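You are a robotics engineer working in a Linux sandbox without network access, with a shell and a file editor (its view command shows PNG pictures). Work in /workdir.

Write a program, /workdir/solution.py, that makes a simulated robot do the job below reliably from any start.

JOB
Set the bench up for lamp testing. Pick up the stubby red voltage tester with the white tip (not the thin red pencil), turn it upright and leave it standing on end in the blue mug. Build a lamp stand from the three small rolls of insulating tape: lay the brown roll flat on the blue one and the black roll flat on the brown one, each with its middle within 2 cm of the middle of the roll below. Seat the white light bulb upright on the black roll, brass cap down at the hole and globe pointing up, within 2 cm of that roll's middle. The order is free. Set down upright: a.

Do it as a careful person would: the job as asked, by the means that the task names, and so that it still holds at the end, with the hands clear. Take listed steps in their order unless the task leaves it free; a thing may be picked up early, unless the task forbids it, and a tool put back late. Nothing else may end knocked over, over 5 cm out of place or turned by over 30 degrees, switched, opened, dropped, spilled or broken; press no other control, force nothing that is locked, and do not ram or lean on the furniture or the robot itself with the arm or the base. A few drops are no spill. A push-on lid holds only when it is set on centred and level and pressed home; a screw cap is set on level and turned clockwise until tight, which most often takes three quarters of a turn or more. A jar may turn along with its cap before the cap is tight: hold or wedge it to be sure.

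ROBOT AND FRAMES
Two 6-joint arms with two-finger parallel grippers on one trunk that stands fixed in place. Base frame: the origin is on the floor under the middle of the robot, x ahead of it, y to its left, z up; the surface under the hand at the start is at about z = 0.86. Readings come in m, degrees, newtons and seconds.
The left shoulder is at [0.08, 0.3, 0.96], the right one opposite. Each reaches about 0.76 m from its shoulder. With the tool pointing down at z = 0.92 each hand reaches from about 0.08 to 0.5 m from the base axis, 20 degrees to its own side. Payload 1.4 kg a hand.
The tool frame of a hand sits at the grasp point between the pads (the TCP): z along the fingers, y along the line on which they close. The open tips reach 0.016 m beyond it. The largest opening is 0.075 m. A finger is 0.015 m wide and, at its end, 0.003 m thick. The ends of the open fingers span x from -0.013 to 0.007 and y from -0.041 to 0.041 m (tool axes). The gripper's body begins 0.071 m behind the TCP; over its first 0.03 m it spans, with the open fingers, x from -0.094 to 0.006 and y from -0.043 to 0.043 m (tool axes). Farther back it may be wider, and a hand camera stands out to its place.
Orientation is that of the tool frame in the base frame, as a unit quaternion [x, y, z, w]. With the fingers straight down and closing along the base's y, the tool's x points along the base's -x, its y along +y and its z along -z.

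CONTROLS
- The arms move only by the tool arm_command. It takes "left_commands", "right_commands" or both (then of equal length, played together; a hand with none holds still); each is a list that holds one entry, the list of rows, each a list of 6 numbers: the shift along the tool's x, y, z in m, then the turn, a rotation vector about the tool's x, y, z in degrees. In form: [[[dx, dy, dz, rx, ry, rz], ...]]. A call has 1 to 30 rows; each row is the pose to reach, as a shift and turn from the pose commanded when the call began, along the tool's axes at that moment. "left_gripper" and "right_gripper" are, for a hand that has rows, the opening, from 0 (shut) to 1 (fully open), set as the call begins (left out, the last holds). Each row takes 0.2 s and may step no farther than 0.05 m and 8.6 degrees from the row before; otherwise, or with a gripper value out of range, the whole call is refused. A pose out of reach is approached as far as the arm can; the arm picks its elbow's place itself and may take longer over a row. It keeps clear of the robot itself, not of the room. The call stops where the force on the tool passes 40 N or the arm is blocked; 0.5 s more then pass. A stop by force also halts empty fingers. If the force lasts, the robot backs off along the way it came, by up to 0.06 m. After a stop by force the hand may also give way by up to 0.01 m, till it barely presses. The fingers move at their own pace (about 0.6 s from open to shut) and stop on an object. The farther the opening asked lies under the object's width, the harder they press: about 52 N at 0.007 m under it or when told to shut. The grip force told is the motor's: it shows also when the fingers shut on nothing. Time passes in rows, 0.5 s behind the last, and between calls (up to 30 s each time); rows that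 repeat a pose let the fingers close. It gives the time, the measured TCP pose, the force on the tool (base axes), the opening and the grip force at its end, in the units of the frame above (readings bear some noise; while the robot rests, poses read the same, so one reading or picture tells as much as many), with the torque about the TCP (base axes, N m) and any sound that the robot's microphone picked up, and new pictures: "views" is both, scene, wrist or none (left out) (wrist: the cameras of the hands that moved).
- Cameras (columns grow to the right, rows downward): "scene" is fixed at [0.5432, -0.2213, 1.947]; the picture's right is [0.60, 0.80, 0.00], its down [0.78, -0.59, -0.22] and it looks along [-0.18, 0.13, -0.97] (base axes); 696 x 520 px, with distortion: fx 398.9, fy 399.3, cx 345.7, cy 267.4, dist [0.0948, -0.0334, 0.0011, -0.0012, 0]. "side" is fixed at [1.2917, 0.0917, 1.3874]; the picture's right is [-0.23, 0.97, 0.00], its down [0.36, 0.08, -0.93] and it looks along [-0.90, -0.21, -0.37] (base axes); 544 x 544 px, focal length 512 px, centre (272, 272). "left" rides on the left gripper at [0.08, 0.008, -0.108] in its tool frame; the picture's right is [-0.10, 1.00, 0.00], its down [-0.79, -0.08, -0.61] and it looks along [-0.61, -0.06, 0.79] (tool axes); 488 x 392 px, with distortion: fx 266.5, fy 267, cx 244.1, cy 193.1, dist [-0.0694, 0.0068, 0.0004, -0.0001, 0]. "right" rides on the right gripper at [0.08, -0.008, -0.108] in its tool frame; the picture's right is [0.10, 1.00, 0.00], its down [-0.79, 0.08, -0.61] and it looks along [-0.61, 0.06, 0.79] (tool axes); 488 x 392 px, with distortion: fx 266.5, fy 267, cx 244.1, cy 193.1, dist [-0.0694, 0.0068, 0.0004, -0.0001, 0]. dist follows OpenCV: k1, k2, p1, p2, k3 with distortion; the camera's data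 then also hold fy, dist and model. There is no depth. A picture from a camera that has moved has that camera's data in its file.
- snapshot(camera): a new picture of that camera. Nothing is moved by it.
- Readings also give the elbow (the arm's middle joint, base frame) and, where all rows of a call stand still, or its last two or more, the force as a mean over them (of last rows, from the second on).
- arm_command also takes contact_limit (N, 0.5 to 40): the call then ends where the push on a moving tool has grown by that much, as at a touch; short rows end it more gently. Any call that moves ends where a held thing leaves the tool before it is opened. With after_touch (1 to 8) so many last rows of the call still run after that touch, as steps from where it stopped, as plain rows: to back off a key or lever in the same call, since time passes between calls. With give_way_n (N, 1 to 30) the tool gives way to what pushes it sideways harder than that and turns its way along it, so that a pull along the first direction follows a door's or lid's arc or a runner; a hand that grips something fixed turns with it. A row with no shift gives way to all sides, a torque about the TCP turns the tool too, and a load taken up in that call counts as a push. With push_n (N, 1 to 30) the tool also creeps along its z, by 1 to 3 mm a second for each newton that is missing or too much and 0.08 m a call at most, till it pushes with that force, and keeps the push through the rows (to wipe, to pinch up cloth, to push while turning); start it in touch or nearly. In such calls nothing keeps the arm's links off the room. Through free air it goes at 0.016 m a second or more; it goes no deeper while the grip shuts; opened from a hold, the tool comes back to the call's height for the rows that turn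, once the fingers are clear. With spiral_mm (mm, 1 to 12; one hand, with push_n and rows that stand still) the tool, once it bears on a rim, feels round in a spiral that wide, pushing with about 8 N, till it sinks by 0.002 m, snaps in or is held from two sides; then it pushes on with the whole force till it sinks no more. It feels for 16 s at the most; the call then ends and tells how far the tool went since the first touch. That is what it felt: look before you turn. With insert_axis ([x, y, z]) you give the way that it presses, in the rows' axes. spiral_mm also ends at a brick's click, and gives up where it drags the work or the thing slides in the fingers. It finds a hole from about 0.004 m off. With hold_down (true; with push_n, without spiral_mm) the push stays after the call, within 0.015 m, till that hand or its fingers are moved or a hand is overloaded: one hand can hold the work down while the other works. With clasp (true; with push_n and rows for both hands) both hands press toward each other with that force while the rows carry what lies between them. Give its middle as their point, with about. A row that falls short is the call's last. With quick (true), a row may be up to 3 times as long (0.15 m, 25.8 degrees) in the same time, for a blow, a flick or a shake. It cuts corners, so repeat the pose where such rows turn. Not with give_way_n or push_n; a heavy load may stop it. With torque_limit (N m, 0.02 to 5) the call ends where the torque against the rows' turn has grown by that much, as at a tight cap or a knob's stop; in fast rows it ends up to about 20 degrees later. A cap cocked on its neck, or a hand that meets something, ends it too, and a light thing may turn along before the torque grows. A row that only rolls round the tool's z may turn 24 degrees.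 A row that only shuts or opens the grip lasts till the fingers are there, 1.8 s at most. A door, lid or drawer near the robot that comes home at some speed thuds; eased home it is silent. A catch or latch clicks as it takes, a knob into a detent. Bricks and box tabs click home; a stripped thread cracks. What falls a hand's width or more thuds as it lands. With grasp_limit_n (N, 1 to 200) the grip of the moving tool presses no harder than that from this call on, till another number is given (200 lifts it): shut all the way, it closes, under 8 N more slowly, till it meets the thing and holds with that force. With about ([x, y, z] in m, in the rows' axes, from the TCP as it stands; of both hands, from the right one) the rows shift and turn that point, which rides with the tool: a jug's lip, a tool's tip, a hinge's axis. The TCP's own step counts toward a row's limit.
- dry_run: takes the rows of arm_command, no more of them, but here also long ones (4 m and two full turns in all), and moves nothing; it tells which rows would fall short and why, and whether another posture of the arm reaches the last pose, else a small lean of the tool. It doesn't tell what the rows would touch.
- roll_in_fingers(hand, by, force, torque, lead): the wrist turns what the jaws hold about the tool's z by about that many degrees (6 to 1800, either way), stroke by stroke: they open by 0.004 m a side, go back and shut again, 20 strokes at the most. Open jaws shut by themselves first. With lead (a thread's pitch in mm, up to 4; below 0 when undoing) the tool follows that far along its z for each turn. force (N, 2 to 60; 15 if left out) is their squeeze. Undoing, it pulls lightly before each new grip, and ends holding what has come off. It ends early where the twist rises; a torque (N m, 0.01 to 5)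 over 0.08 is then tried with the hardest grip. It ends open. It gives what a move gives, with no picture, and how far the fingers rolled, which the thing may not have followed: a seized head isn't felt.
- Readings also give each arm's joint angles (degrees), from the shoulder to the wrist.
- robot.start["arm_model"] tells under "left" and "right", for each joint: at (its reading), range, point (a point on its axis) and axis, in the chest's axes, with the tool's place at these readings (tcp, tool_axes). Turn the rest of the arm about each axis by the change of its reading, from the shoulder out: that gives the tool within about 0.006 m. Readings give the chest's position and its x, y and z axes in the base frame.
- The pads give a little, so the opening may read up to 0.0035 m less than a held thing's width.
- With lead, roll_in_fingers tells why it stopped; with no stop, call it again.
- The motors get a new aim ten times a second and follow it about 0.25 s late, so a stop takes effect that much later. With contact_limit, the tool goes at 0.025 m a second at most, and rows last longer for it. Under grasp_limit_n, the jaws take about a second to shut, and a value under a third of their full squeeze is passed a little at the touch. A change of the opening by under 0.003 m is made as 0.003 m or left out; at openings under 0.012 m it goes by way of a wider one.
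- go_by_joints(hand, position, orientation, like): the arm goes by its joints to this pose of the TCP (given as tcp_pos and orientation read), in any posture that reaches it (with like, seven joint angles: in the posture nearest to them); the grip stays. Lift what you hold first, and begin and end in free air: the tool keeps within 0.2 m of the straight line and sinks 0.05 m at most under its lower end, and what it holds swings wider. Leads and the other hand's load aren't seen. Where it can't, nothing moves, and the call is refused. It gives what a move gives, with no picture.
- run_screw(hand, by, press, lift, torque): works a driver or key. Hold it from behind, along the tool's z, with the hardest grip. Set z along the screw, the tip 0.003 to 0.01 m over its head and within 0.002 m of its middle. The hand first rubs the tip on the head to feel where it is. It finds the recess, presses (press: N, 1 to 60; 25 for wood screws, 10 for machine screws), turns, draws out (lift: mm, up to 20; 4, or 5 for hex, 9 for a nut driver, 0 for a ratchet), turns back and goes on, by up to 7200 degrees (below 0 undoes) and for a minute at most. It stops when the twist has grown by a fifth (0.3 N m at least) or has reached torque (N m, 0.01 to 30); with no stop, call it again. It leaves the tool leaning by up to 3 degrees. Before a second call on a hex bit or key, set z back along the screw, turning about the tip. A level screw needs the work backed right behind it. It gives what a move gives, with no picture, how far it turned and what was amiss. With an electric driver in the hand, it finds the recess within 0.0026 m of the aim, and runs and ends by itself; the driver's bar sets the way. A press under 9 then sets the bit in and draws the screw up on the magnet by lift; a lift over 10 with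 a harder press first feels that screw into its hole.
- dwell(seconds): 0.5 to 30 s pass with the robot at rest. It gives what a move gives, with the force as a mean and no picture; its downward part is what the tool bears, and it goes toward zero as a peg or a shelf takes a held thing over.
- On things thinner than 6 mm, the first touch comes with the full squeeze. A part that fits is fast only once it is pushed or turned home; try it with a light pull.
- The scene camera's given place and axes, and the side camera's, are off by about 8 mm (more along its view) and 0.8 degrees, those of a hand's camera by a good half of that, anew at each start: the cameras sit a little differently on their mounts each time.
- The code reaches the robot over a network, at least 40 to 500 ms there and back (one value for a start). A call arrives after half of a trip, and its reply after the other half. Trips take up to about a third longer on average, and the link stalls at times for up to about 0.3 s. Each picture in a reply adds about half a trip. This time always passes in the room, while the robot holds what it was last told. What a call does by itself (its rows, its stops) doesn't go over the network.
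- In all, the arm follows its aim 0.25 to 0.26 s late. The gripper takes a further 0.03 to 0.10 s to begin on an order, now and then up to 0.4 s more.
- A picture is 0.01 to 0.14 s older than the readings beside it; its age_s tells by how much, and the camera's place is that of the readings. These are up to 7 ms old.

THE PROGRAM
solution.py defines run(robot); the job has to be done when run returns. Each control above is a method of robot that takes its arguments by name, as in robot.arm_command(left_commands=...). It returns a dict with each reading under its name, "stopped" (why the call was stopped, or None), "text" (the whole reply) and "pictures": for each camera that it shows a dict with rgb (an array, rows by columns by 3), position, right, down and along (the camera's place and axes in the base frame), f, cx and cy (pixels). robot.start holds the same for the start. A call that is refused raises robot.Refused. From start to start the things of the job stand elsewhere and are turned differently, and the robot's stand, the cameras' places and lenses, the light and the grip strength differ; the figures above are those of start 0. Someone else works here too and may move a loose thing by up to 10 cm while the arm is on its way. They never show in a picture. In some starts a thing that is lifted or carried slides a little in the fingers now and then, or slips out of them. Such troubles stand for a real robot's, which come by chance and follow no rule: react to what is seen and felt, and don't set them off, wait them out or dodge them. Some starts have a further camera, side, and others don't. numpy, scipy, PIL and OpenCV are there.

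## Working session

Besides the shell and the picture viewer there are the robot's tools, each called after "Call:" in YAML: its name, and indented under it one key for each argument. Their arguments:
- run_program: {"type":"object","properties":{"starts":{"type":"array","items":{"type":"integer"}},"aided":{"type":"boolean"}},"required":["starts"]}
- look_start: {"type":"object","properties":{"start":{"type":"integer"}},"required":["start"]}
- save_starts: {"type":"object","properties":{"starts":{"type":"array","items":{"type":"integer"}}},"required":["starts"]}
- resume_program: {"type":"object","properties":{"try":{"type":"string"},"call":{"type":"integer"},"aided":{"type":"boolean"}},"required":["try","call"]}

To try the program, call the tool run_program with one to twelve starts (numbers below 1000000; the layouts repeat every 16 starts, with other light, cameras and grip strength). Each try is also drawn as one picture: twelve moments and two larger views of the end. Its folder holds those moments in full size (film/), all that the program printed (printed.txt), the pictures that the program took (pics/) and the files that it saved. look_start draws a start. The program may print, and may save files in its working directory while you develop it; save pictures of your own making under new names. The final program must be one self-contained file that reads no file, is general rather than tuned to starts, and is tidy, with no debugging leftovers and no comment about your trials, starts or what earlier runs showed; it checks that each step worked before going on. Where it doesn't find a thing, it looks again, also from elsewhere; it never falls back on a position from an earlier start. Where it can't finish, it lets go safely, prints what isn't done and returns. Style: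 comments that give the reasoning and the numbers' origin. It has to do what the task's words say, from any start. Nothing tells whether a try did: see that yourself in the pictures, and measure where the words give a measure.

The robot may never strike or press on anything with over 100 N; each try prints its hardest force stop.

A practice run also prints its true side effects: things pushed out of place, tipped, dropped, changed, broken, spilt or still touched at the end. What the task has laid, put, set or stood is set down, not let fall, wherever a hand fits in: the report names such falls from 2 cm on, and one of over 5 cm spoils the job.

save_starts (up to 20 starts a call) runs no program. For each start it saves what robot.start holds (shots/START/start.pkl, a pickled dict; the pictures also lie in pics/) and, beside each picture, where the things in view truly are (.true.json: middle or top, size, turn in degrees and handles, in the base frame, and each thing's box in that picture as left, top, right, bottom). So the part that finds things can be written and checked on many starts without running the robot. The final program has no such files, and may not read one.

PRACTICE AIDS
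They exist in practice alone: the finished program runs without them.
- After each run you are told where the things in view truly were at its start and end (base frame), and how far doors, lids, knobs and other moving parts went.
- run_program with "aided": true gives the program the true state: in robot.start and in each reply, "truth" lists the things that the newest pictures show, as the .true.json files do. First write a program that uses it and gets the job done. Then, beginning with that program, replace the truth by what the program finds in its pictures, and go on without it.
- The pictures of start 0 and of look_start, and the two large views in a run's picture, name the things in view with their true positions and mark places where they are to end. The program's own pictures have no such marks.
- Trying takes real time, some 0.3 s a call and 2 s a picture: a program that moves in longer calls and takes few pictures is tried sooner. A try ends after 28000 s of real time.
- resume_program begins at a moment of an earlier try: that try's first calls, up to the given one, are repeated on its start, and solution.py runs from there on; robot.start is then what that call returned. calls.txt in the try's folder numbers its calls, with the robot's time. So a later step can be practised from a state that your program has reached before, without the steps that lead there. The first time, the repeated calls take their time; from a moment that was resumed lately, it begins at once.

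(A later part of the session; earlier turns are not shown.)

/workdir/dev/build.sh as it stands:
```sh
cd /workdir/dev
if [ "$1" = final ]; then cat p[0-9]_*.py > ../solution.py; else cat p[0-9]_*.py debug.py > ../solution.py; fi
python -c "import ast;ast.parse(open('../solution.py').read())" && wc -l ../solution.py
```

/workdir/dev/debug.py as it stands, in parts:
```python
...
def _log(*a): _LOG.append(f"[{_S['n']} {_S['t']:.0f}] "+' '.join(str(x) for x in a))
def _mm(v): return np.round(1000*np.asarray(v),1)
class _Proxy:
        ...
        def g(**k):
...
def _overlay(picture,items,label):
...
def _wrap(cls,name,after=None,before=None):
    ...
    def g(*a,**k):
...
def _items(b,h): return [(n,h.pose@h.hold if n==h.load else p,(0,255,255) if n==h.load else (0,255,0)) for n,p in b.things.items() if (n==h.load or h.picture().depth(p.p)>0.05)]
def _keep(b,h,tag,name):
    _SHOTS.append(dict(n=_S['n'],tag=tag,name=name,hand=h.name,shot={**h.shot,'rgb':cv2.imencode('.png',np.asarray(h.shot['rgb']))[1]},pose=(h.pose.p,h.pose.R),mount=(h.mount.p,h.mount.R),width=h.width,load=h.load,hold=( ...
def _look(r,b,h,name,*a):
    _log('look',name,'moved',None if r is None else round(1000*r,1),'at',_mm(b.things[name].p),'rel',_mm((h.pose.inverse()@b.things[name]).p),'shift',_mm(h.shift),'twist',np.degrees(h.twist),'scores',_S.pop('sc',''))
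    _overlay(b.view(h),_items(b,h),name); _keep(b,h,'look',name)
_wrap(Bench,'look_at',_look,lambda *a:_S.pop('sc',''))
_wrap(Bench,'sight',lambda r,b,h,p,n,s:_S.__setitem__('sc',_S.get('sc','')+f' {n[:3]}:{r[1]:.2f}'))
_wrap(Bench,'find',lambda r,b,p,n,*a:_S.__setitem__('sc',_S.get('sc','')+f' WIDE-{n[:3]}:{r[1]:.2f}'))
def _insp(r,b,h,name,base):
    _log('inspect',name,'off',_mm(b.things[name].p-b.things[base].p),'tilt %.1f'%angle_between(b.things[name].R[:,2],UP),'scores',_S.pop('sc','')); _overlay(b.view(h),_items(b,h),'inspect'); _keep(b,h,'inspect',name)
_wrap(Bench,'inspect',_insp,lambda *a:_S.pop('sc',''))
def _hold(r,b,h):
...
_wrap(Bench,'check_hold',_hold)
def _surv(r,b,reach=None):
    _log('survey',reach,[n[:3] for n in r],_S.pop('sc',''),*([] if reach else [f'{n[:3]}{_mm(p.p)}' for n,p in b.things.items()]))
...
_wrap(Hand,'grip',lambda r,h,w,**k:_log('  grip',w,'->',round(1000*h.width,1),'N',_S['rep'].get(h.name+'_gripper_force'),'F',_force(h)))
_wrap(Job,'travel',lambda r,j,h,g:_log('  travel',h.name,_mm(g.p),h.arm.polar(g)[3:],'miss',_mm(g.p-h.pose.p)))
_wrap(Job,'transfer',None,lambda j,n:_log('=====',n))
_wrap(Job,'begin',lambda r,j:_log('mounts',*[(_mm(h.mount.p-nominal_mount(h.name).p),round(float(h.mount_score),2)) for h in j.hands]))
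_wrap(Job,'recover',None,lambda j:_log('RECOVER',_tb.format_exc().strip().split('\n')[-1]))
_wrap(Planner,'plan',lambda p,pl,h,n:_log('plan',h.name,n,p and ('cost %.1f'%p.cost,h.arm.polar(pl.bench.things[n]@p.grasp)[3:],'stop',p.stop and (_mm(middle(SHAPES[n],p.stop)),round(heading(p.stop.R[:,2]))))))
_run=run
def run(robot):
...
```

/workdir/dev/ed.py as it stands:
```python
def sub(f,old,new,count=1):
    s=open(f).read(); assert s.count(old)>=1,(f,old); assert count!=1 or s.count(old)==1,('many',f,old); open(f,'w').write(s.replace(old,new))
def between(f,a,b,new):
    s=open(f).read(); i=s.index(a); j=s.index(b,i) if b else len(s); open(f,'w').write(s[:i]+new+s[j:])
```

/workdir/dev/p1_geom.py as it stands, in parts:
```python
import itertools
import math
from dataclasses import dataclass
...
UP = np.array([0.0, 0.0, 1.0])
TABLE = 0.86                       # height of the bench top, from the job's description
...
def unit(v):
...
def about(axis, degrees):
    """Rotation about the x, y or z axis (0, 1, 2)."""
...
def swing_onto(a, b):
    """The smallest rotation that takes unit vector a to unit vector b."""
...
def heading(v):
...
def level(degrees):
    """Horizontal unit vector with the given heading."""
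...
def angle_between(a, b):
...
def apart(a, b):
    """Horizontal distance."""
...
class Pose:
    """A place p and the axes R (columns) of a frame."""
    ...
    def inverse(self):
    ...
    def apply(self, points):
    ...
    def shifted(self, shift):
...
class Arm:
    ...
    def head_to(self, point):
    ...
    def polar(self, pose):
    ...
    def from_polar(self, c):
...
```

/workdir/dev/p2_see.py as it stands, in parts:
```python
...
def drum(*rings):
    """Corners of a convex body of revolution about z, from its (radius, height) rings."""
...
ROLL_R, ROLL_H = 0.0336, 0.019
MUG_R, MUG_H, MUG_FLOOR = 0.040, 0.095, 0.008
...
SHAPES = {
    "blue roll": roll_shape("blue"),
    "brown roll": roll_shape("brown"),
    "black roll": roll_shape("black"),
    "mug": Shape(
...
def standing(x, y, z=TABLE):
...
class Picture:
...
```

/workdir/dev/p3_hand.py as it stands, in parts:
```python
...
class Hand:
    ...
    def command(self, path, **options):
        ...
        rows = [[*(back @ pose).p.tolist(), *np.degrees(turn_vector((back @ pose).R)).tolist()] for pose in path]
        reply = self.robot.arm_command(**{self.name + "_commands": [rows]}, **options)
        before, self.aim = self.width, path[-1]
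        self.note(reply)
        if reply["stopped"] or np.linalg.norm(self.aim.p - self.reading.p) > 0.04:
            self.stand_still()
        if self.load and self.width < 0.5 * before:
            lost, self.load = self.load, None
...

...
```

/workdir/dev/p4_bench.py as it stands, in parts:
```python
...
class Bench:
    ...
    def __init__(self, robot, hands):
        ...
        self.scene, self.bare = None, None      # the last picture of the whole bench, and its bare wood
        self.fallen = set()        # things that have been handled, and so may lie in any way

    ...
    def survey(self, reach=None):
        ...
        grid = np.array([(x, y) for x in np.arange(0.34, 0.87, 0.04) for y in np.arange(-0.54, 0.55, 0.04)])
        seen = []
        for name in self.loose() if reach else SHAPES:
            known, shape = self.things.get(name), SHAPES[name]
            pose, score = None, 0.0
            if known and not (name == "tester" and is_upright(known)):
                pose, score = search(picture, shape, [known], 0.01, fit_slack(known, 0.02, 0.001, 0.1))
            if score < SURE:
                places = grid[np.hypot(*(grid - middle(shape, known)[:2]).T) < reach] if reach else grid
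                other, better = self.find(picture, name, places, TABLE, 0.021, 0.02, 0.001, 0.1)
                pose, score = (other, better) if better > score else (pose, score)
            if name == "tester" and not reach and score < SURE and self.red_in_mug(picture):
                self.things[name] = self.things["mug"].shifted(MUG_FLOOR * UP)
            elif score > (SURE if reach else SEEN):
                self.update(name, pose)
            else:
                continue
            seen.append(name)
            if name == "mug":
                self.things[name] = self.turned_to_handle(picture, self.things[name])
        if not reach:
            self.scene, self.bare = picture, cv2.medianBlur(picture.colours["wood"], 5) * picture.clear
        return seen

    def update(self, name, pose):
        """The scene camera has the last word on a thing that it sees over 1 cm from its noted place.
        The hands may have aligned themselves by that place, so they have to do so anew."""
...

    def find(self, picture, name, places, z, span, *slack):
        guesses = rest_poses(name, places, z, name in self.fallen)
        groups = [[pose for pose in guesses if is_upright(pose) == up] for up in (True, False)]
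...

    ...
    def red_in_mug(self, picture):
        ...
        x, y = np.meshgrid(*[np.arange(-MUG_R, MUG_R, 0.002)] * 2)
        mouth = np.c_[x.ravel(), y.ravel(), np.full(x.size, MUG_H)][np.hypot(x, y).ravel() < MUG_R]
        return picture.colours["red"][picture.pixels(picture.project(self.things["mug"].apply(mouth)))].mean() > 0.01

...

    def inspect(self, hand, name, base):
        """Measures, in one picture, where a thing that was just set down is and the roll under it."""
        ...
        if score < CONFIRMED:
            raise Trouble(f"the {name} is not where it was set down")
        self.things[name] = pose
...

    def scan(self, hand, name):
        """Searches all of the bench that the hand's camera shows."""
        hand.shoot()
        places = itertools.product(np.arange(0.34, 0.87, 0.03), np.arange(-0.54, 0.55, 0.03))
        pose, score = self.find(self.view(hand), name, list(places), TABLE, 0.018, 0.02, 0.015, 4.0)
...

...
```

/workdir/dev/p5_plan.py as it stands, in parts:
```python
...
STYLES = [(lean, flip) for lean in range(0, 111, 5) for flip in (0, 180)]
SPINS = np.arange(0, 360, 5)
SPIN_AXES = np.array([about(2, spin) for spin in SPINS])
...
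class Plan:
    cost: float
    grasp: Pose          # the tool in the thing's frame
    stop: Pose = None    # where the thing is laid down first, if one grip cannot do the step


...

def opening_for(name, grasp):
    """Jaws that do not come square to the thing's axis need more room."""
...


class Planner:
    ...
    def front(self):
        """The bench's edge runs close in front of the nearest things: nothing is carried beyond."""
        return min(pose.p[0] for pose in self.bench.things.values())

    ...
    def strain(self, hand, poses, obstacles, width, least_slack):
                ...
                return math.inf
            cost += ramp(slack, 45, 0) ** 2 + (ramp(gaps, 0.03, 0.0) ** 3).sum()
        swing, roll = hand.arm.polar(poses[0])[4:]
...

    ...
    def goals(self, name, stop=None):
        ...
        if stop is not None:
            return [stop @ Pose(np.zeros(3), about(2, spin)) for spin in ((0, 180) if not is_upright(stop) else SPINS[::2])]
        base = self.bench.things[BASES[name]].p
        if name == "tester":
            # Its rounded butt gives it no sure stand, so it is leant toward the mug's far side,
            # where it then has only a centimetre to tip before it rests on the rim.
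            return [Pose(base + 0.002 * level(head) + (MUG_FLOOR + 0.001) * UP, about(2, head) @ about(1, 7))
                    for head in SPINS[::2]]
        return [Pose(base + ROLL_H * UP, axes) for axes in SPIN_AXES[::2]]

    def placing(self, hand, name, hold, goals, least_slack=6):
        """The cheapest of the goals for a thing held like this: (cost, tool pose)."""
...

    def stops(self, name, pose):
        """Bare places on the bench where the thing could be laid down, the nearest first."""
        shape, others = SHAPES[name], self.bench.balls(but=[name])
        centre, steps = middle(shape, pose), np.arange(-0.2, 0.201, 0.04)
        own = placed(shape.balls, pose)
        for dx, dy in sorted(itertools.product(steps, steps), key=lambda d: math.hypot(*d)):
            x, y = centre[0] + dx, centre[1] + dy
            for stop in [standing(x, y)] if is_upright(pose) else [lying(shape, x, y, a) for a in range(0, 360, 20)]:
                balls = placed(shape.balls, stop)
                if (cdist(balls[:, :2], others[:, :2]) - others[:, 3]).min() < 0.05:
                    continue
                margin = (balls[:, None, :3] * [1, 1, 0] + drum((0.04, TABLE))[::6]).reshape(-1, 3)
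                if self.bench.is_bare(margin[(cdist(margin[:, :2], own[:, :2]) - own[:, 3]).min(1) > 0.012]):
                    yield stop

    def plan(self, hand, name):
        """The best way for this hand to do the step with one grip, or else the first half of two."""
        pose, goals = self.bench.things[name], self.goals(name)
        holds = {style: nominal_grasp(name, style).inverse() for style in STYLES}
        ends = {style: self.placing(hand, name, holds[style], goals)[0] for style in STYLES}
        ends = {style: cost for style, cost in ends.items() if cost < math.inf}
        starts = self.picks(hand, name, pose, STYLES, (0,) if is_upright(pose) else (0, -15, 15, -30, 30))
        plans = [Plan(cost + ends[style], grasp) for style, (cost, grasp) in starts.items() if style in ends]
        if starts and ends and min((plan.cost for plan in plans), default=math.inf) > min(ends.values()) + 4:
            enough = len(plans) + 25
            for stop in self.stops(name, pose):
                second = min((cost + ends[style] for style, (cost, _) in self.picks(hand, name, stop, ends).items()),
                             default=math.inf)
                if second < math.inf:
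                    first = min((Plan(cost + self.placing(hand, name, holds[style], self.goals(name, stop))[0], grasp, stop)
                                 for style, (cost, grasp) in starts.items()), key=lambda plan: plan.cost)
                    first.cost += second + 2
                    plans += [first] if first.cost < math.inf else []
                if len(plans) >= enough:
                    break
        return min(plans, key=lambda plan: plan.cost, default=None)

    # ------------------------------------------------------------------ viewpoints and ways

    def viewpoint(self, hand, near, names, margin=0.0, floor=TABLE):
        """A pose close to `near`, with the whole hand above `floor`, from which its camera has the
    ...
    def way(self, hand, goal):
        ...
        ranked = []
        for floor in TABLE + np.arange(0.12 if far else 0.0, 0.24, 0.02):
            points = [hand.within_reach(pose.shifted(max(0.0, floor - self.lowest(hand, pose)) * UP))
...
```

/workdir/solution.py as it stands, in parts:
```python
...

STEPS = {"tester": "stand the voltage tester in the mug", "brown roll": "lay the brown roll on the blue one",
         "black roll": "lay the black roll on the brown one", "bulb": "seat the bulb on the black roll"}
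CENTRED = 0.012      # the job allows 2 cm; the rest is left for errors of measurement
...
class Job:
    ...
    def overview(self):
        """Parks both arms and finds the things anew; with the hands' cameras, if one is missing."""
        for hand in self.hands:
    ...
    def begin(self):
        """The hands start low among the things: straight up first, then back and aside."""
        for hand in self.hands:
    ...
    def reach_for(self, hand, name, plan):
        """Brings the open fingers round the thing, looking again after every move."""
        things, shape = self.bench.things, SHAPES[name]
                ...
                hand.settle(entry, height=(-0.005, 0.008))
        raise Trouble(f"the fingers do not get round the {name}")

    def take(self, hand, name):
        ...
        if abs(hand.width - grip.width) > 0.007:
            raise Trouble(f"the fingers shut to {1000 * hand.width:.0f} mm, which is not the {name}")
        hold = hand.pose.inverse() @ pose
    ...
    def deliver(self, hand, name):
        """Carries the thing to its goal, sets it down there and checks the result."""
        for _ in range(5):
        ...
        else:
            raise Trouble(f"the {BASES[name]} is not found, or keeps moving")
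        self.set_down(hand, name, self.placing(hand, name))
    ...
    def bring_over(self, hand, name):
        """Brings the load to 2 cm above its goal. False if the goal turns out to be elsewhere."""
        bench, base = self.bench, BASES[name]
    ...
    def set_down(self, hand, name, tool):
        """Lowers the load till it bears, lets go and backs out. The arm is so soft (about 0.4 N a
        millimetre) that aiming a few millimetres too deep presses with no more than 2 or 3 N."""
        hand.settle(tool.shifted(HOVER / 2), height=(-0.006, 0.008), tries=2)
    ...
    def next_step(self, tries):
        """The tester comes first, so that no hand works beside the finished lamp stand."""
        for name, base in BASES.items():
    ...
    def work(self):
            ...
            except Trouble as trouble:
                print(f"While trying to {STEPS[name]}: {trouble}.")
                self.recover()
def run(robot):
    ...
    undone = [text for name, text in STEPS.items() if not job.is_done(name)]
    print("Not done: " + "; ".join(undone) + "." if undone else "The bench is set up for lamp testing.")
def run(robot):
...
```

```bash
cd /workdir/dev && python - <<'EOF'
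from ed import *
between('p4_bench.py','        seen = []\n        for name in self.loose()','    def update(self','''        seen = []
        for name in self.loose() if reach else SHAPES:
            known, shape = self.things.get(name), SHAPES[name]
            in_mug = name == "tester" and not reach and self.red_in_mug(picture)
            pose, score = None, 0.0
            if known and not (name == "tester" and is_upright(known)):
                pose, score = search(picture, shape, [known], 0.01, fit_slack(known, 0.02, 0.001, 0.1))
            if score < SURE and not in_mug:
                places = grid[np.hypot(*(grid - middle(shape, known)[:2]).T) < reach] if reach else grid
                other, better = self.find(picture, name, places, TABLE, 0.021, 0.02, 0.001, 0.1)
                pose, score = (other, better) if better > score + 0.1 else (pose, score)
            if score > (SURE if reach or in_mug else SEEN):
                self.update(name, pose)
            elif in_mug:
                self.things[name] = self.things["mug"].shifted(MUG_FLOOR * UP)
            else:
                continue
            seen.append(name)
            if name == "mug":
                self.things[name] = self.turned_to_handle(picture, self.things[name])
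        if not reach:
            self.scene, self.bare = picture, cv2.medianBlur(picture.colours["wood"], 5) * picture.clear
        return seen

''')
sub('p4_bench.py','[np.hypot(x, y).ravel() < MUG_R]','[np.hypot(x, y).ravel() < 0.9 * MUG_R]')
between('p4_bench.py','    def inspect(self','    def scan(self','''    def inspect(self, hand, pile):
        """Measures in one picture how the things of a pile, named from the top down, lie to each
        other. The lowest one that is seen keeps its noted place."""
        hand.shoot()
        noted, seen = dict(self.things), []
        for name in pile:
            pose, score = self.sight(hand, self.view(hand, without=seen), name, leeway=0.0 if seen else 0.004)
            if score < (SEEN if len(seen) > 1 else CONFIRMED):
                break
            self.things[name] = pose
            seen.append(name)
        if not seen:
            raise Trouble(f"the {pile[0]} is not where it was set down")
        shift = (noted[seen[-1]].p - self.things[seen[-1]].p) * (len(seen) > 1)
        for name in seen[1:]:
            self.things[name] = Pose([*(self.things[name].p + shift)[:2], noted[name].p[2]])
        hand.correct(shift, np.zeros(3))
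        self.accept(hand, pile[0], self.things[pile[0]].shifted(shift))

''')

# ---------------- planner
sub('p5_plan.py','''    cost: float
    grasp: Pose  ''','''    cost: float
    hand: Hand
    grasp: Pose  ''')
sub('p5_plan.py','''            cost += ramp(slack, 45, 0) ** 2 + (ramp(gaps, 0.03, 0.0) ** 3).sum()''','''            cost += ramp(slack, 22, 2) ** 2 + (ramp(gaps, 0.03, 0.0) ** 3).sum()''')
between('p5_plan.py','''        if name == "tester":
            # Its rounded butt''','        return [Pose(base + ROLL_H','''        if name == "tester":
            # Its rounded butt gives it no sure stand, so it is leant away from the hand or toward
            # it, and then has only a centimetre to tip before it rests on the rim.
            return [Pose(base + 0.002 * way * level(head) + (MUG_FLOOR + 0.001) * UP, about(2, head) @ about(1, 7 * way))
                    for head in SPINS[::2] for way in (1, -1)]
''')
between('p5_plan.py','    def placing(self','    def stops(self','''    def placing(self, hand, name, hold, stop=None, least_slack=6):
        """The cheapest way to set down a thing that is held like this: (cost, tool pose)."""
        grasp, obstacles = hold.inverse(), self.bench.balls(but=[name])
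        grasp = Pose(np.zeros(3), about(2, 90 - heading(grasp.R[:, 1]))) @ grasp
        best = (math.inf, None)
        for tool in (goal @ grasp for goal in self.goals(name, stop)):
            cost = self.strain(hand, [tool, entry_pose(name, tool)], obstacles, GRIPS[name].opening, least_slack)
            if cost < best[0] and tool.R[2, 2] < 0.15:
                cost += ramp(hand.spare_reach(tool.shifted(hover_height(name, stop))), 0.03, -0.02)
                best = min(best, (cost, tool), key=lambda entry: entry[0])
        return best

''')
sub('p5_plan.py','''def opening_for(''','''def hover_height(name, stop):
    """How far over its goal a load is brought: 2 cm, and the tester 3 cm over the mug's rim."""
    return (MUG_H - MUG_FLOOR + 0.03 if name == "tester" and stop is None else 0.02) * UP


def opening_for(''')
between('p5_plan.py','    def stops(self','    # ------------------------------------------------------------------ viewpoints','''    def stops(self, name, pose):
        """Bare places on the bench, within 30 cm, where the thing could be laid down."""
        shape, others = SHAPES[name], self.bench.balls(but=[name])
        centre, steps, own = middle(shape, pose), np.arange(-0.28, 0.281, 0.04), placed(shape.balls, pose)
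        around = drum((0.04, TABLE), (0.015, TABLE))[::6]
        for x, y in itertools.product(centre[0] + steps, centre[1] + steps):
            if apart((x, y), centre) > 0.3 or not self.front() - 0.02 < x < 0.75:
                continue
            for stop in [lying(shape, x, y, a) for a in range(0, 360, 20)] if name == "tester" else [standing(x, y)]:
                balls = placed(shape.balls, stop)
                if (cdist(balls[:, :2], others[:, :2]) - others[:, 3]).min() > 0.05:
                    margin = (balls[:, None, :3] * [1, 1, 0] + around).reshape(-1, 3)
                    margin = margin[(cdist(margin[:, :2], own[:, :2]) - own[:, 3]).min(1) > 0.012]
                    if self.bench.is_bare(margin):
                        yield stop

    def plan(self, name, hands, aside=False):
        """The best way for one of these hands to do the step with one grip, or else the first half
        of two grips, of which either hand may do the second. `aside` only puts the thing away."""
        pose = self.bench.things[name]
        holds = {style: nominal_grasp(name, style).inverse() for style in STYLES}
        slews = (0,) if is_upright(pose) else (0, -15, 15, -30, 30)
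        starts = {(hand, style): pick for hand in hands for style, pick in self.picks(hand, name, pose, STYLES, slews).items()}
        ends = {(hand, style): 0.0 if aside else self.placing(hand, name, holds[style])[0]
                for hand in self.bench.hands for style in STYLES}
        plans = [] if aside else [Plan(cost + ends[key], key[0], grasp) for key, (cost, grasp) in starts.items()]
        if starts and min((plan.cost for plan in plans), default=math.inf) > min(ends.values()) + 4:
            easy_starts, easy_ends = sorted(starts, key=lambda key: starts[key][0])[:8], sorted(ends, key=ends.get)[:4]
            ranked = []
            for stop in self.stops(name, pose):
                second = 0.0 if aside else min((cost + ends[hand, style] for hand, style in easy_ends for cost, _
                                                in self.picks(hand, name, stop, [style]).values()), default=math.inf)
                ranked.append((2 + second + 3 * apart(stop.p, pose.p), stop))     # a second grip is a risk too
            for rest, stop in sorted(ranked, key=lambda entry: entry[0]):
                for hand, style in easy_starts:
                    cost, grasp = starts[hand, style]
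                    if cost + rest < min((plan.cost for plan in plans), default=math.inf):
                        plans.append(Plan(cost + rest + self.placing(hand, name, holds[style], stop)[0], hand, grasp, stop))
        return min((plan for plan in plans if plan.cost < math.inf), key=lambda plan: plan.cost, default=None)

''')
sub('p5_plan.py','''            return [stop @ Pose(np.zeros(3), about(2, spin)) for spin in ((0, 180) if not is_upright(stop) else SPINS[::2])]''','''            return [stop @ Pose(np.zeros(3), about(2, spin)) for spin in (SPINS[::2] if is_upright(stop) else (0, 180))]''')
EOF
cat t_plan.py; sed -n '/def goals/,/def placing/p' p5_plan.py
```

```text
from lib import *
class R: pass
for s in map(int,sys.argv[1:]):
    st=pickle.load(open(f'/workdir/shots/{s}/start.pkl','rb')); T={}
    for f in sorted(glob.glob(f'/workdir/shots/{s}/pics/*.true.json')):
        th=json.load(open(f))['things']
        if sum(t['name'].startswith('roll') for t in th)==3: T.update(truths(th))
        else: T.update({k:v for k,v in truths(th).items() if 'roll' not in k})
    r=R(); r.start=st; job=Job(r); B=job.bench; B.scene=Picture(st['pictures']['scene'])
    off=search(B.scene,SHAPES['mug'],[true_pose('mug',T['mug'])],0.03,[.02,.02,.0005,.1,.1,.1])[0].p-true_pose('mug',T['mug']).p; off[2]=0
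    B.scene.pose=B.scene.pose.shifted(-off)
    for n,t in T.items(): B.things[n]=true_pose(n,t)
    B.things['mug'].R=about(2,T['mug']['yaw']); out=[]
    for n in ('tester','tester','brown roll','black roll','bulb'):
        if job.is_done(n): continue
        h=job.hands[n=='tester']; t=time.time(); p=job.planner.plan(h,n)
        if p is None: out.append(f'{n} NONE'); continue
        g=B.things[n]@p.grasp; c,tool=job.planner.placing(h,n,p.grasp.inverse(),job.planner.goals(n,p.stop))
        f=lambda q:','.join('%.0f'%v for v in h.arm.polar(q)[3:])
        out.append(f"{n[:3]} c{p.cost:.1f} [{f(g)}]>[{f(tool)}] gap{1000*job.planner.gaps(h,tool,B.balls([n]),GRIPS[n].opening)[2:].min():.0f}"+(f" skew{math.degrees(math.asin(g.R[2,1])):.0f} STOP({middle(SHAPES[n],p.stop)[0]:.2f},{middle(SHAPES[n],p.stop)[1]:.2f},{heading(p.stop.R[:,2]):.0f}) {time.time()-t:.0f}s" if p.stop else ''))
        B.things[n]=p.stop or job.planner.goals(n)[0]
    print(s,' | '.join(out))
    def goals(self, name, stop=None):
        """The poses in which the thing may be set down, for a hand that comes along their x."""
        if stop is not None:
            return [stop @ Pose(np.zeros(3), about(2, spin)) for spin in (SPINS[::2] if is_upright(stop) else (0, 180))]
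        base = self.bench.things[BASES[name]].p
        if name == "tester":
            # Its rounded butt gives it no sure stand, so it is leant away from the hand or toward
            # it, and then has only a centimetre to tip before it rests on the rim.
            return [Pose(base + 0.002 * way * level(head) + (MUG_FLOOR + 0.001) * UP, about(2, head) @ about(1, 7 * way))
                    for head in SPINS[::2] for way in (1, -1)]
        return [Pose(base + ROLL_H * UP, axes) for axes in SPIN_AXES[::2]]

    def placing(self, hand, name, hold, stop=None, least_slack=6):
```

```bash
cd /workdir/dev && cat > p6_job.py <<'EOF'


# ----------------------------------------------------------------------------- the job

STEPS = {"tester": "stand the voltage tester in the mug", "brown roll": "lay the brown roll on the blue one",
         "black roll": "lay the black roll on the brown one", "bulb": "seat the bulb on the black roll"}
CENTRED = 0.012      # the job allows 2 cm; the rest is left for errors of measurement
TRIES = 8            # for each step


class Job:
    def __init__(self, robot):
        self.hands = [Hand(robot, "right"), Hand(robot, "left")]
        self.bench = Bench(robot, self.hands)
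        self.planner = Planner(self.bench)
        self.taken = None          # the poses of the held thing and of the tool when it was taken

    # ------------------------------------------------------------------ getting about

    def travel(self, hand, goal):
        points = self.planner.way(hand, goal)
        if np.linalg.norm(goal.p - hand.pose.p) > 0.1:
            hand.lag = np.zeros(3)
        hand.move(*points, step=0.018 if hand.load else 0.027)

    def park(self, but=None):
        for hand in self.hands:
            if hand is not but and np.linalg.norm(hand.pose.p - hand.parking.p) > 0.05:
                self.travel(hand, hand.parking)

    def overview(self):
        """Parks both arms and finds the things anew; with the hands' cameras, if one is missing."""
        self.park()
        for _ in range(2):
            seen = self.bench.survey()
            missing = [name for name in SHAPES if name not in seen
                       and (name not in self.bench.things or not self.bench.above(name))]
            if not missing:
                return
        for hand, head, (out, tilt) in itertools.product(self.hands, (-25, 0, 25), ((0.38, 10), (0.5, 35))):
            if missing:
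                self.park(but=hand)
                self.travel(hand, hand.within_reach(hand.arm.from_polar([head, out, TABLE + 0.23, tilt, 0, 0])))
                hand.shoot()
                missing = [name for name in missing if not self.bench.scan(hand, name)]
        self.park()
        for name in missing:
            self.bench.things.pop(name, None)

    def begin(self):
        """The hands start low among the things: straight up first, then back and aside."""
        for hand in self.hands:
            lifted = hand.pose.shifted(0.07 * UP)
            drawn_in = hand.arm.from_polar([hand.arm.head_to(lifted.p), *hand.arm.polar(hand.parking)[1:]])
            hand.move(lifted, drawn_in, hand.parking)
            hand.shoot()

    # ------------------------------------------------------------------ taking

    def transfer(self, name, aside):
        """Takes the thing and sets it down: at its goal, aside, or where a better grip can be had."""
        plan = self.plan(name, self.hands, aside)
        hand = plan.hand
        self.park(but=hand)
        self.find_with(hand, name, plan.grasp)
        plan = self.plan(name, [hand], aside)
        self.close_in(hand, name, plan.grasp)
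        self.take(hand, name)
        if plan.stop is None:
            self.deliver(hand, name)
        else:
            self.lay_down(hand, name, plan.stop)

    def plan(self, name, hands, aside):
        plan = self.planner.plan(name, hands, aside)
        if plan is None:
            raise Trouble(f"there is no way to move the {name} from where it is")
        return plan

    def find_with(self, hand, name, grasp):
        """Brings the hand near, still above the mug and the bulb, and looks with both cameras
        whether anything was moved while it was on its way."""
        if hand.width < OPEN - 0.002:
            hand.grip(OPEN)
        entry = entry_pose(name, self.bench.things[name] @ grasp)
        self.travel(hand, self.planner.viewpoint(hand, entry, [name], margin=0.02, floor=SAFE_HEIGHT))
        self.bench.survey(reach=0.14)
        hand.shoot()
        if self.bench.look_at(hand, name, around=True) is None:
            raise Trouble(f"the {name} is not where it was")

    def close_in(self, hand, name, grasp):
        """Brings the open fingers round the thing, looking again after every move."""
        inside = False
        for look in range(12):
            tool = self.bench.things[name] @ grasp
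            entry = entry_pose(name, tool)
            miss = (hand.pose.inverse() @ (tool if inside else entry)).p
            leeway = 0.0003 * look             # friction may never let it come quite to the spot
            if inside and np.linalg.norm(miss) < 0.0035 + leeway:
                return
            if inside or (look and np.linalg.norm(miss) < 0.015 and abs(miss[1]) < 0.002 + leeway):
                if abs(hand.width - opening_for(name, grasp)) > 0.003:
                    hand.grip(opening_for(name, grasp))
                hand.settle(tool)
                inside = True
            else:
                if np.linalg.norm(miss) > 0.02:
                    self.travel(hand, entry)
                hand.settle(entry, height=(-0.005, 0.008))
            hand.shoot()
            moved = self.bench.look_at(hand, name)
            if moved is None and inside:       # the fingers may hide too much of it; their width will tell
                return
            if moved is None or moved > 0.015:
                raise Trouble(f"the {name} has moved")
        raise Trouble(f"the fingers do not get round the {name}")

    def take(self, hand, name):
        grip, pose = GRIPS[name], self.bench.things[name]
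        self.bench.handled.add(name)
        hand.grip(0.0, grasp_limit_n=grip.force)
        if abs(hand.width - grip.width) > 0.007:
            raise Trouble(f"the fingers shut to {1000 * hand.width:.0f} mm, which is not the {name}")
        hold = hand.pose.inverse() @ pose
        squared = swing_onto(hold.R[:, 2], unit(hold.R[:, 2] * [1, 0, 1]))     # the pads centre and square it
        hold = Pose(squared @ hold.p * [1, 0, 1], squared @ hold.R)
        if name == "tester":
            hold = hold @ Pose(np.zeros(3), about(2, (heading(hold.R[1]) + 45) % 90 - 45))
        hand.load, hand.hold, self.taken = name, hold, (pose, hand.pose)
        hand.move(hand.within_reach(hand.pose.shifted(0.03 * UP)), step=0.01)
        hand.shoot()
        self.bench.check_hold(hand)
        self.bench.survey(reach=0.14)

    # ------------------------------------------------------------------ setting down

    def placing(self, hand, stop=None):
        """The tool's poses for setting the load down, and for hovering over that."""
        tool = self.planner.placing(hand, hand.load, hand.hold, stop, least_slack=2)[1]
        if tool is None:
            raise Trouble(f"the {hand.load} cannot be set down as it is held")
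        return tool, hand.within_reach(tool.shifted(hover_height(hand.load, stop)))

    def deliver(self, hand, name):
        """Carries the thing to its goal, sets it down there and checks the result."""
        if not any(self.bring_over(hand, BASES[name]) for _ in range(4)):
            raise Trouble(f"the {BASES[name]} is not found, or keeps moving")
        self.set_down(hand, self.placing(hand)[0])
        if name == "tester":
            self.overview()
        else:
            pile = [name]
            while pile[-1] in BASES:
                pile.append(BASES[pile[-1]])
            self.travel(hand, self.planner.viewpoint(hand, hand.pose, pile))
            hand.shoot()
            self.bench.inspect(hand, pile)

    def bring_over(self, hand, base):
        """Brings the load to 2 cm above its goal. False if the goal turns out to be elsewhere."""
        bench = self.bench
        self.travel(hand, self.planner.viewpoint(hand, self.placing(hand)[1], [base], margin=0.005))
        hand.shoot()
        bench.check_hold(hand)
        if not self.is_in_place(hand, base, around=True):
            return False
        if base in BASES and not self.is_done(base):
            raise Trouble(f"the {base} is off its place")
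        place, hover = bench.things[base].p, self.placing(hand)[1]
        self.travel(hand, hover)
        hand.settle(hover, height=(-0.008, 0.008), tries=2)
        hand.shoot()
        bench.check_hold(hand)
        if base == "mug":
            # Over the rim only the scene camera sees the mug; the hand's does so again further down.
            bench.survey(reach=0.14)
            if apart(place, bench.things[base].p) > 0.01:
                return False
            tool, hover = self.placing(hand)
            hand.settle(hover, height=(-0.008, 0.008), tries=2)
            hand.settle(tool.shifted(0.02 * UP), height=(-0.008, 0.008), tries=2)
            hand.shoot()
        if self.is_in_place(hand, base):
            return True
        hand.move(hover, step=0.01)
        return False

    def is_in_place(self, hand, name, around=False):
        """Whether a goal is where it was noted. If neither camera sees it, it is taken to be
        hidden by the load only at the last look, and only if no bare wood shows in its stead."""
        bench, place = self.bench, self.bench.things[name].p
        if bench.look_at(hand, name, around) is None and name not in bench.survey(reach=0.14):
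            return not around and not bench.is_gone(bench.view(hand), name)
        return apart(place, bench.things[name].p) < 0.015

    def lay_down(self, hand, name, stop):
        self.travel(hand, self.placing(hand, stop)[1])
        hand.shoot()
        self.bench.check_hold(hand)
        self.set_down(hand, self.placing(hand, stop)[0])
        self.bench.things[name] = self.bench.at_rest(name, self.bench.things[name])

    def set_down(self, hand, tool):
        """Lowers the load till it bears, lets go and backs out. The arm is so soft (about 0.4 N a
        millimetre) that aiming a few millimetres too deep presses with no more than 2 or 3 N."""
        name = hand.load
        hand.settle(tool.shifted(0.01 * UP), height=(-0.006, 0.008), tries=2)
        hand.settle(tool.shifted(-0.003 * UP), height=(-1.0, 0.004), tries=2)
        self.bench.things[name], hand.load = tool @ hand.hold, None
        hand.grip(min(OPEN, hand.width + 0.025))
        hand.move(entry_pose(name, tool).shifted(0.005 * UP), step=0.008)

    # ------------------------------------------------------------------ when something goes wrong

    def put_back(self, hand):
        """Sets the load down where it was taken: as it lay, or else with the tool as it was."""
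        name, (origin, taken_at) = hand.load, self.taken
        corners, mug = SHAPES[name].corners(), self.bench.things["mug"]
        bottom = (hand.pose @ hand.hold).apply(corners)[:, 2].min()
        in_mug = apart((hand.pose @ hand.hold).p, mug.p) < MUG_R
        rise = max(0.02, TABLE + MUG_H + 0.03 - bottom if in_mug else 0.0)
        hand.move(hand.within_reach(hand.pose.shifted(rise * UP)), step=0.01)
        sunk = origin.apply(corners)[:, 2].min() - (taken_at @ hand.hold).apply(corners)[:, 2].min()
        tool = self.planner.placing(hand, name, hand.hold, origin, least_slack=2)[1] or taken_at.shifted(sunk * UP)
        self.travel(hand, hand.within_reach(tool.shifted(0.02 * UP)))
        self.set_down(hand, tool)

    def clear_up(self):
        """Empties the hands, draws their fingers clear and looks at the whole bench again."""
        for _ in range(4):
            try:
                for hand in self.hands:
                    if hand.load:
                        self.put_back(hand)
                    elif hand.width < OPEN - 0.002 or self.planner.room(hand, hand.pose, self.bench.balls()) < 0.01:
                        hand.grip(OPEN)
                        hand.move(hand.within_reach(hand.pose.shifted(0.025 * UP - 0.04 * hand.pose.R[:, 2])), step=0.01)
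                return self.overview()
            except Trouble as trouble:
                print(f"While clearing up: {trouble}.")
        raise Trouble("the hands cannot be brought clear")

    def let_go(self):
        """The last resort: what is still held is lowered till it bears, and let go."""
        for hand in self.hands:
            if hand.load:
                hand.load = None
                with contextlib.suppress(Trouble):
                    hand.command([hand.aim.shifted(-0.01 * row * UP) for row in range(1, 26)], contact_limit=8)
                with contextlib.suppress(Trouble):
                    hand.grip(OPEN)
                    hand.move(hand.within_reach(hand.pose.shifted(0.04 * UP - 0.06 * hand.pose.R[:, 2])), step=0.01)

    # ------------------------------------------------------------------ the whole

    def is_done(self, name):
        things = self.bench.things
        if name not in things or BASES[name] not in things:
            return False
        pose, base = things[name], things[BASES[name]]
        if name == "tester":
            return is_upright(pose) and apart(pose.p, base.p) < MUG_R
        return (apart(pose.p, base.p) < CENTRED and abs(pose.p[2] - base.p[2] - ROLL_H) < 0.006
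                and angle_between(pose.R[:, 2], UP) < 6)

    def next_step(self, tries):
        """The tester comes first, so that no hand works beside the finished lamp stand."""
        for name, base in BASES.items():
            ready = name in self.bench.things and base in self.bench.things and (base not in BASES or self.is_done(base))
            if ready and not self.is_done(name) and tries[name] < TRIES:
                return name
        return None

    def work(self):
        """Does one step after the other, till a look at the whole bench shows none left."""
        bench, tries = self.bench, dict.fromkeys(STEPS, 0)
        with contextlib.suppress(Trouble):
            self.begin()
        while True:
            self.clear_up()
            if self.next_step(tries) is None:
                return
            try:
                while name := self.next_step(tries):
                    tries[name] += 1
                    in_the_way = set(bench.above(name) + bench.above(BASES[name])) - {name}
                    self.transfer(max(in_the_way, key=lambda other: bench.things[other].p[2], default=name), bool(in_the_way))
            except Trouble as trouble:
                print(f"While trying to {STEPS[name]}: {trouble}.")


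def run(robot):
    job = Job(robot)
    try:
        job.work()
    except Exception as error:         # whatever it was, nothing may be left hanging in the fingers
        print(f"Giving up: {error}.")
        job.let_go()
    undone = [text for name, text in STEPS.items() if not job.is_done(name)]
    print("Not done: " + "; ".join(undone) + "." if undone else "The bench is set up for lamp testing.")
EOF
python - <<'EOF'
from ed import *
sub('p1_geom.py','import itertools\n','import contextlib\nimport itertools\n')
sub('p4_bench.py','self.fallen = set()        # things that have been handled, and so may lie in any way','self.handled = set()                    # things that may have fallen, and so may lie in any way')
sub('p4_bench.py','name in self.fallen','name in self.handled')
sub('p4_bench.py','''        hand.shoot()
        noted, seen''','''        noted, seen''')
sub('p4_bench.py','''        hand.shoot()
        places = itertools''','''        places = itertools''')
sub('p4_bench.py','''            else:
                continue
            seen.append(name)''','''            elif reach and self.is_gone(picture, name):
                raise Trouble(f"the {name} has been moved")
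            else:
                continue
            seen.append(name)''')
sub('p4_bench.py','''    def find(self''','''    def is_gone(self, picture, name):
        """Whether the picture shows bare wood over most of a thing's noted place."""
        at = picture.pixels(picture.project(self.things[name].apply(SHAPES[name].balls[:, :3])))
        return (picture.colours["wood"] * picture.clear)[at].mean() > 0.6

    def find(self''')
sub('p3_hand.py','''        reply = self.robot.arm_command(**{self.name + "_commands": [rows]}, **options)
''','''        try:
            reply = self.robot.arm_command(**{self.name + "_commands": [rows]}, **options)
        except self.robot.Refused as refusal:
            self.wish = self.aim
            raise Trouble(f"a move was refused: {refusal}") from refusal
''')
sub('p5_plan.py','''SPINS = np.arange''','''SAFE_HEIGHT = TABLE + MUG_H + 0.02      # above the mug and the bulb, wherever they may have been put
SPINS = np.arange''')
sub('p5_plan.py','for floor in TABLE + np.arange(0.12 if far else 0.0, 0.24, 0.02):','for floor in np.arange(SAFE_HEIGHT if far else TABLE, TABLE + 0.24, 0.02):')
sub('p5_plan.py','return min(pose.p[0] for pose in self.bench.things.values())','return min((pose.p[0] for pose in self.bench.things.values()), default=0.0)')
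# debug
sub('debug.py','def _look(r,b,h,name,*a):','def _look(r,b,h,name,*a,**k):')
sub('debug.py',"_wrap(Bench,'look_at',_look,lambda *a:_S.pop('sc',''))","_wrap(Bench,'look_at',_look,lambda *a,**k:_S.pop('sc',''))")
sub('debug.py',"lambda r,b,h,p,n,s:","lambda r,b,h,p,n,**k:")
between('debug.py','def _insp(',"_wrap(Bench,'inspect'",'''def _insp(r,b,h,pile):
    name=pile[0]; _log('inspect',name,'off',*[_mm(b.things[a].p-b.things[c].p) for a,c in zip(pile,pile[1:])],'tilt %.1f'%angle_between(b.things[name].R[:,2],UP),'scores',_S.pop('sc','')); _overlay(b.view(h),_items(b,h),'inspect'); _keep(b,h,'inspect',name)
''')
sub('debug.py',"lambda j,n:_log('=====',n)","lambda j,n,a:_log('=====',n,'aside' if a else '')")
sub('debug.py',"_wrap(Job,'recover',None,lambda j:_log('RECOVER',_tb.format_exc().strip().split('\\n')[-1]))","_wrap(Job,'let_go',None,lambda j:(_log(_tb.format_exc()),print(_tb.format_exc()[-900:])))\n_wrap(Trouble,'__init__',None,lambda t,m:_log('TROUBLE',m))")
between('debug.py',"_wrap(Planner,'plan'",'_run=run','''_wrap(Planner,'plan',lambda p,pl,n,hs,a:_log('plan',n,p and (p.hand.name,'cost %.1f'%p.cost,p.hand.arm.polar(pl.bench.things[n]@p.grasp)[3:],'stop',p.stop and (_mm(middle(SHAPES[n],p.stop)),round(heading(p.stop.R[:,2]))))))
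_wrap(Bench,'update',None,lambda b,n,p:n in b.things and apart(b.things[n].p,p.p)>0.008 and _log('update',n,_mm(p.p-b.things[n].p)))
''')
sub('debug.py',"_wrap(Job,'travel',lambda r,j,h,g:_log('  travel',h.name,_mm(g.p),h.arm.polar(g)[3:],","_wrap(Job,'travel',lambda r,j,h,g:_log('  travel',h.name,_mm(g.p),h.arm.polar(g)[3:],'spare',round(1000*h.spare_reach(g)),")
sub('debug.py',"def _surv(r,b,reach=None):","def _near(r,pic,shape,guesses,span,*a):\n    if span==0.01 and len(guesses)==1: _S['sc']=_S.get('sc','')+f' {shape.colour[:3]}:{r[1]:.2f}'\n_search=search\ndef search(*a):\n    r=_search(*a); _near(r,*a); return r\ndef _surv(r,b,reach=None):")
sub('t_plan.py',"B.scene=Picture(st['pictures']['scene'])","B.scene=Picture(st['pictures']['scene']); B.bare=cv2.medianBlur(B.scene.colours['wood'],5)*B.scene.clear")
sub('t_plan.py',"h=job.hands[n=='tester']; t=time.time(); p=job.planner.plan(h,n)","t=time.time(); p=job.planner.plan(n,job.hands); h=p and p.hand")
sub('t_plan.py',"job.planner.goals(n,p.stop))","p.stop)")
sub('t_plan.py','''out.append(f"{n[:3]} c{p.cost:.1f}''','''out.append(f"{n[:3]} {h.name[0]} {time.time()-t:.0f}s sp{1000*h.spare_reach(g):.0f}/{1000*h.spare_reach(tool.shifted(hover_height(n,p.stop))):.0f} c{p.cost:.1f}''')
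EOF
nproc; for a in "0 1 2 3" "4 5 6 7" "8 9 10 11" "12 13 14 15"; do python t_plan.py $a > /tmp/plan_${a%% *}.txt 2>&1 & done; wait; cat /tmp/plan_{0,4,8,12}.txt
```

```text
2
0 tes l 11s sp17/193 c5.8 [5,-2,19]>[88,6,-0] gap10 | bro r 1s sp134/50 c0.7 [35,-1,1]>[35,-2,3] gap23 | bla r 2s sp223/43 c0.7 [35,-1,2]>[35,-2,3] gap23 | bul r 1s sp51/96 c0.3 [55,3,-2]>[55,-3,2] gap51
1 tes l 2s sp15/130 c3.3 [0,-0,-32]>[83,-6,1] gap13 | bro r 2s sp146/46 c0.9 [40,-2,3]>[39,9,-11] gap21 | bla r 2s sp162/39 c0.8 [40,2,-2]>[39,9,-11] gap22 | bul r 1s sp44/96 c0.4 [60,3,-2]>[60,3,-2] gap27
2 tes l 9s sp16/60 c6.7 [27,-38,-122]>[55,-1,-18] gap12 | bro r 1s sp123/31 c1.1 [45,1,-1]>[45,3,-3] gap16 | bla r 2s sp208/24 c1.3 [45,-0,0]>[45,3,-3] gap17 | bul r 1s sp18/78 c1.1 [65,-1,1]>[65,4,-2] gap28
3 tes l 6s sp30/28 c8.9 [20,-1,3]>[4,-20,77] gap65 skew-0 STOP(0.51,0.14,-100) 6s | tes l 1s sp26/26 c4.4 [3,11,77]>[87,-3,0] gap11 | bro r 1s sp83/42 c0.7 [30,-0,1]>[30,-1,2] gap23 | bla r 1s sp100/34 c0.7 [30,-0,0]>[30,-1,2] gap23 | bul r 1s sp42/109 c0.3 [55,-3,2]>[55,-2,1] gap68
4 tes l 3s sp56/154 c2.2 [-4,3,31]>[78,-6,1] gap14 | bro r 2s sp223/36 c0.7 [25,-1,2]>[25,4,-9] gap24 | bla r 2s sp172/49 c0.7 [30,1,-2]>[30,5,-8] gap23 | bul r 2s sp59/37 c0.0 [35,-2,3]>[35,-0,0] gap71
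5 tes l 5s sp21/71 c6.5 [12,9,52]>[83,0,-0] gap13 | bro r 2s sp196/32 c0.8 [35,-3,4]>[35,2,-3] gap23 | bla r 2s sp161/46 c0.8 [40,2,-3]>[40,2,-3] gap22 | bul r 1s sp70/36 c0.1 [45,-2,2]>[45,3,-3] gap70
6 tes l 6s sp32/80 c6.2 [19,-8,22]>[1,-20,87] gap65 skew-0 STOP(0.47,0.24,-100) 6s | tes l 3s sp84/36 c2.2 [-0,5,87]>[78,9,-2] gap14 | bro r 2s sp41/137 c0.7 [30,2,-3]>[30,-4,6] gap23 | bla l 2s sp68/43 c0.7 [35,1,-2]>[35,-2,3] gap23 | bul r 2s sp42/216 c0.4 [60,-3,2]>[60,2,-1] gap67
7 tes l 3s sp43/80 c2.9 [3,-6,-72]>[78,-2,0] gap14 | bro r 2s sp202/67 c0.8 [35,2,-2]>[35,-0,0] gap23 | bla r 2s sp133/59 c0.8 [35,3,-4]>[35,-0,0] gap23 | bul r 1s sp50/47 c0.0 [40,-2,2]>[40,-0,0] gap41
8 tes l 3s sp55/25 c2.8 [0,-0,-79]>[83,6,-1] gap13 | bro r 2s sp152/41 c0.9 [30,-3,5]>[28,-11,20] gap23 | bla r 2s sp123/38 c0.8 [30,-0,1]>[29,-6,11] gap22 | bul r 2s sp182/49 c0.0 [40,1,-1]>[40,-2,2] gap70
9 tes l 7s sp44/67 c5.5 [5,2,-25]>[2,5,-66] gap62 skew0 STOP(0.46,0.14,-140) 7s | tes l 3s sp131/50 c2.6 [11,23,117]>[72,-4,1] gap15 | bro r 2s sp186/86 c0.7 [20,0,-1]>[20,-0,1] gap24 | bla r 2s sp76/77 c0.7 [20,0,-1]>[20,-0,1] gap24 | bul r 2s sp102/79 c0.0 [30,1,-1]>[30,-1,1] gap71
10 tes l 3s sp167/52 c2.4 [7,-19,-111]>[77,3,-1] gap14 | bro r 2s sp205/41 c0.8 [35,1,-1]>[35,-4,5] gap23 | bla r 2s sp137/34 c0.8 [35,0,-0]>[35,-4,5] gap23 | bul r 1s sp49/46 c0.1 [45,-3,3]>[45,3,-3] gap70
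11 tes l 8s sp174/-2 c5.3 [39,9,-11]>[34,-49,-132] gap10 | bro r 1s sp143/31 c0.7 [25,2,-4]>[25,-2,3] gap24 | bla r 1s sp134/44 c0.7 [30,1,-1]>[30,-2,3] gap23 | bul r 1s sp33/97 c0.2 [50,-2,2]>[50,-3,2] gap69
12 tes l 3s sp29/213 c2.7 [-0,-0,25]>[83,4,-0] gap13 | bro r 2s sp151/32 c0.8 [40,2,-2]>[40,3,-3] gap22 | bla r 2s sp177/46 c0.9 [45,2,-2]>[45,3,-3] gap22 | bul r 1s sp25/79 c0.6 [60,2,-1]>[60,4,-2] gap67
13 tes l 3s sp16/99 c4.1 [3,4,39]>[83,-9,1] gap13 | bro r 2s sp150/41 c0.7 [25,2,-4]>[25,-1,1] gap24 | bla r 2s sp167/33 c0.7 [25,-1,2]>[25,-1,1] gap24 | bul r 1s sp53/106 c0.2 [50,4,-3]>[50,-1,1] gap69
14 tes l 3s sp30/51 c3.7 [13,-33,-114]>[63,1,-17] gap11 | bro r 2s sp48/111 c0.7 [25,1,-2]>[25,1,-1] gap24 | bla r 2s sp98/81 c0.8 [20,-1,2]>[20,0,-1] gap24 | bul r 2s sp30/189 c0.4 [55,-2,2]>[55,1,-1] gap68
15 tes l 9s sp17/186 c5.5 [-0,-5,4]>[83,7,-1] gap13 | bro r 2s sp275/19 c2.4 [40,2,-2]>[40,-3,3] gap4 | bla r 2s sp186/30 c1.3 [45,-3,3]>[44,-10,10] gap18 | bul r 2s sp170/47 c0.3 [55,-0,0]>[55,-3,2] gap68
```

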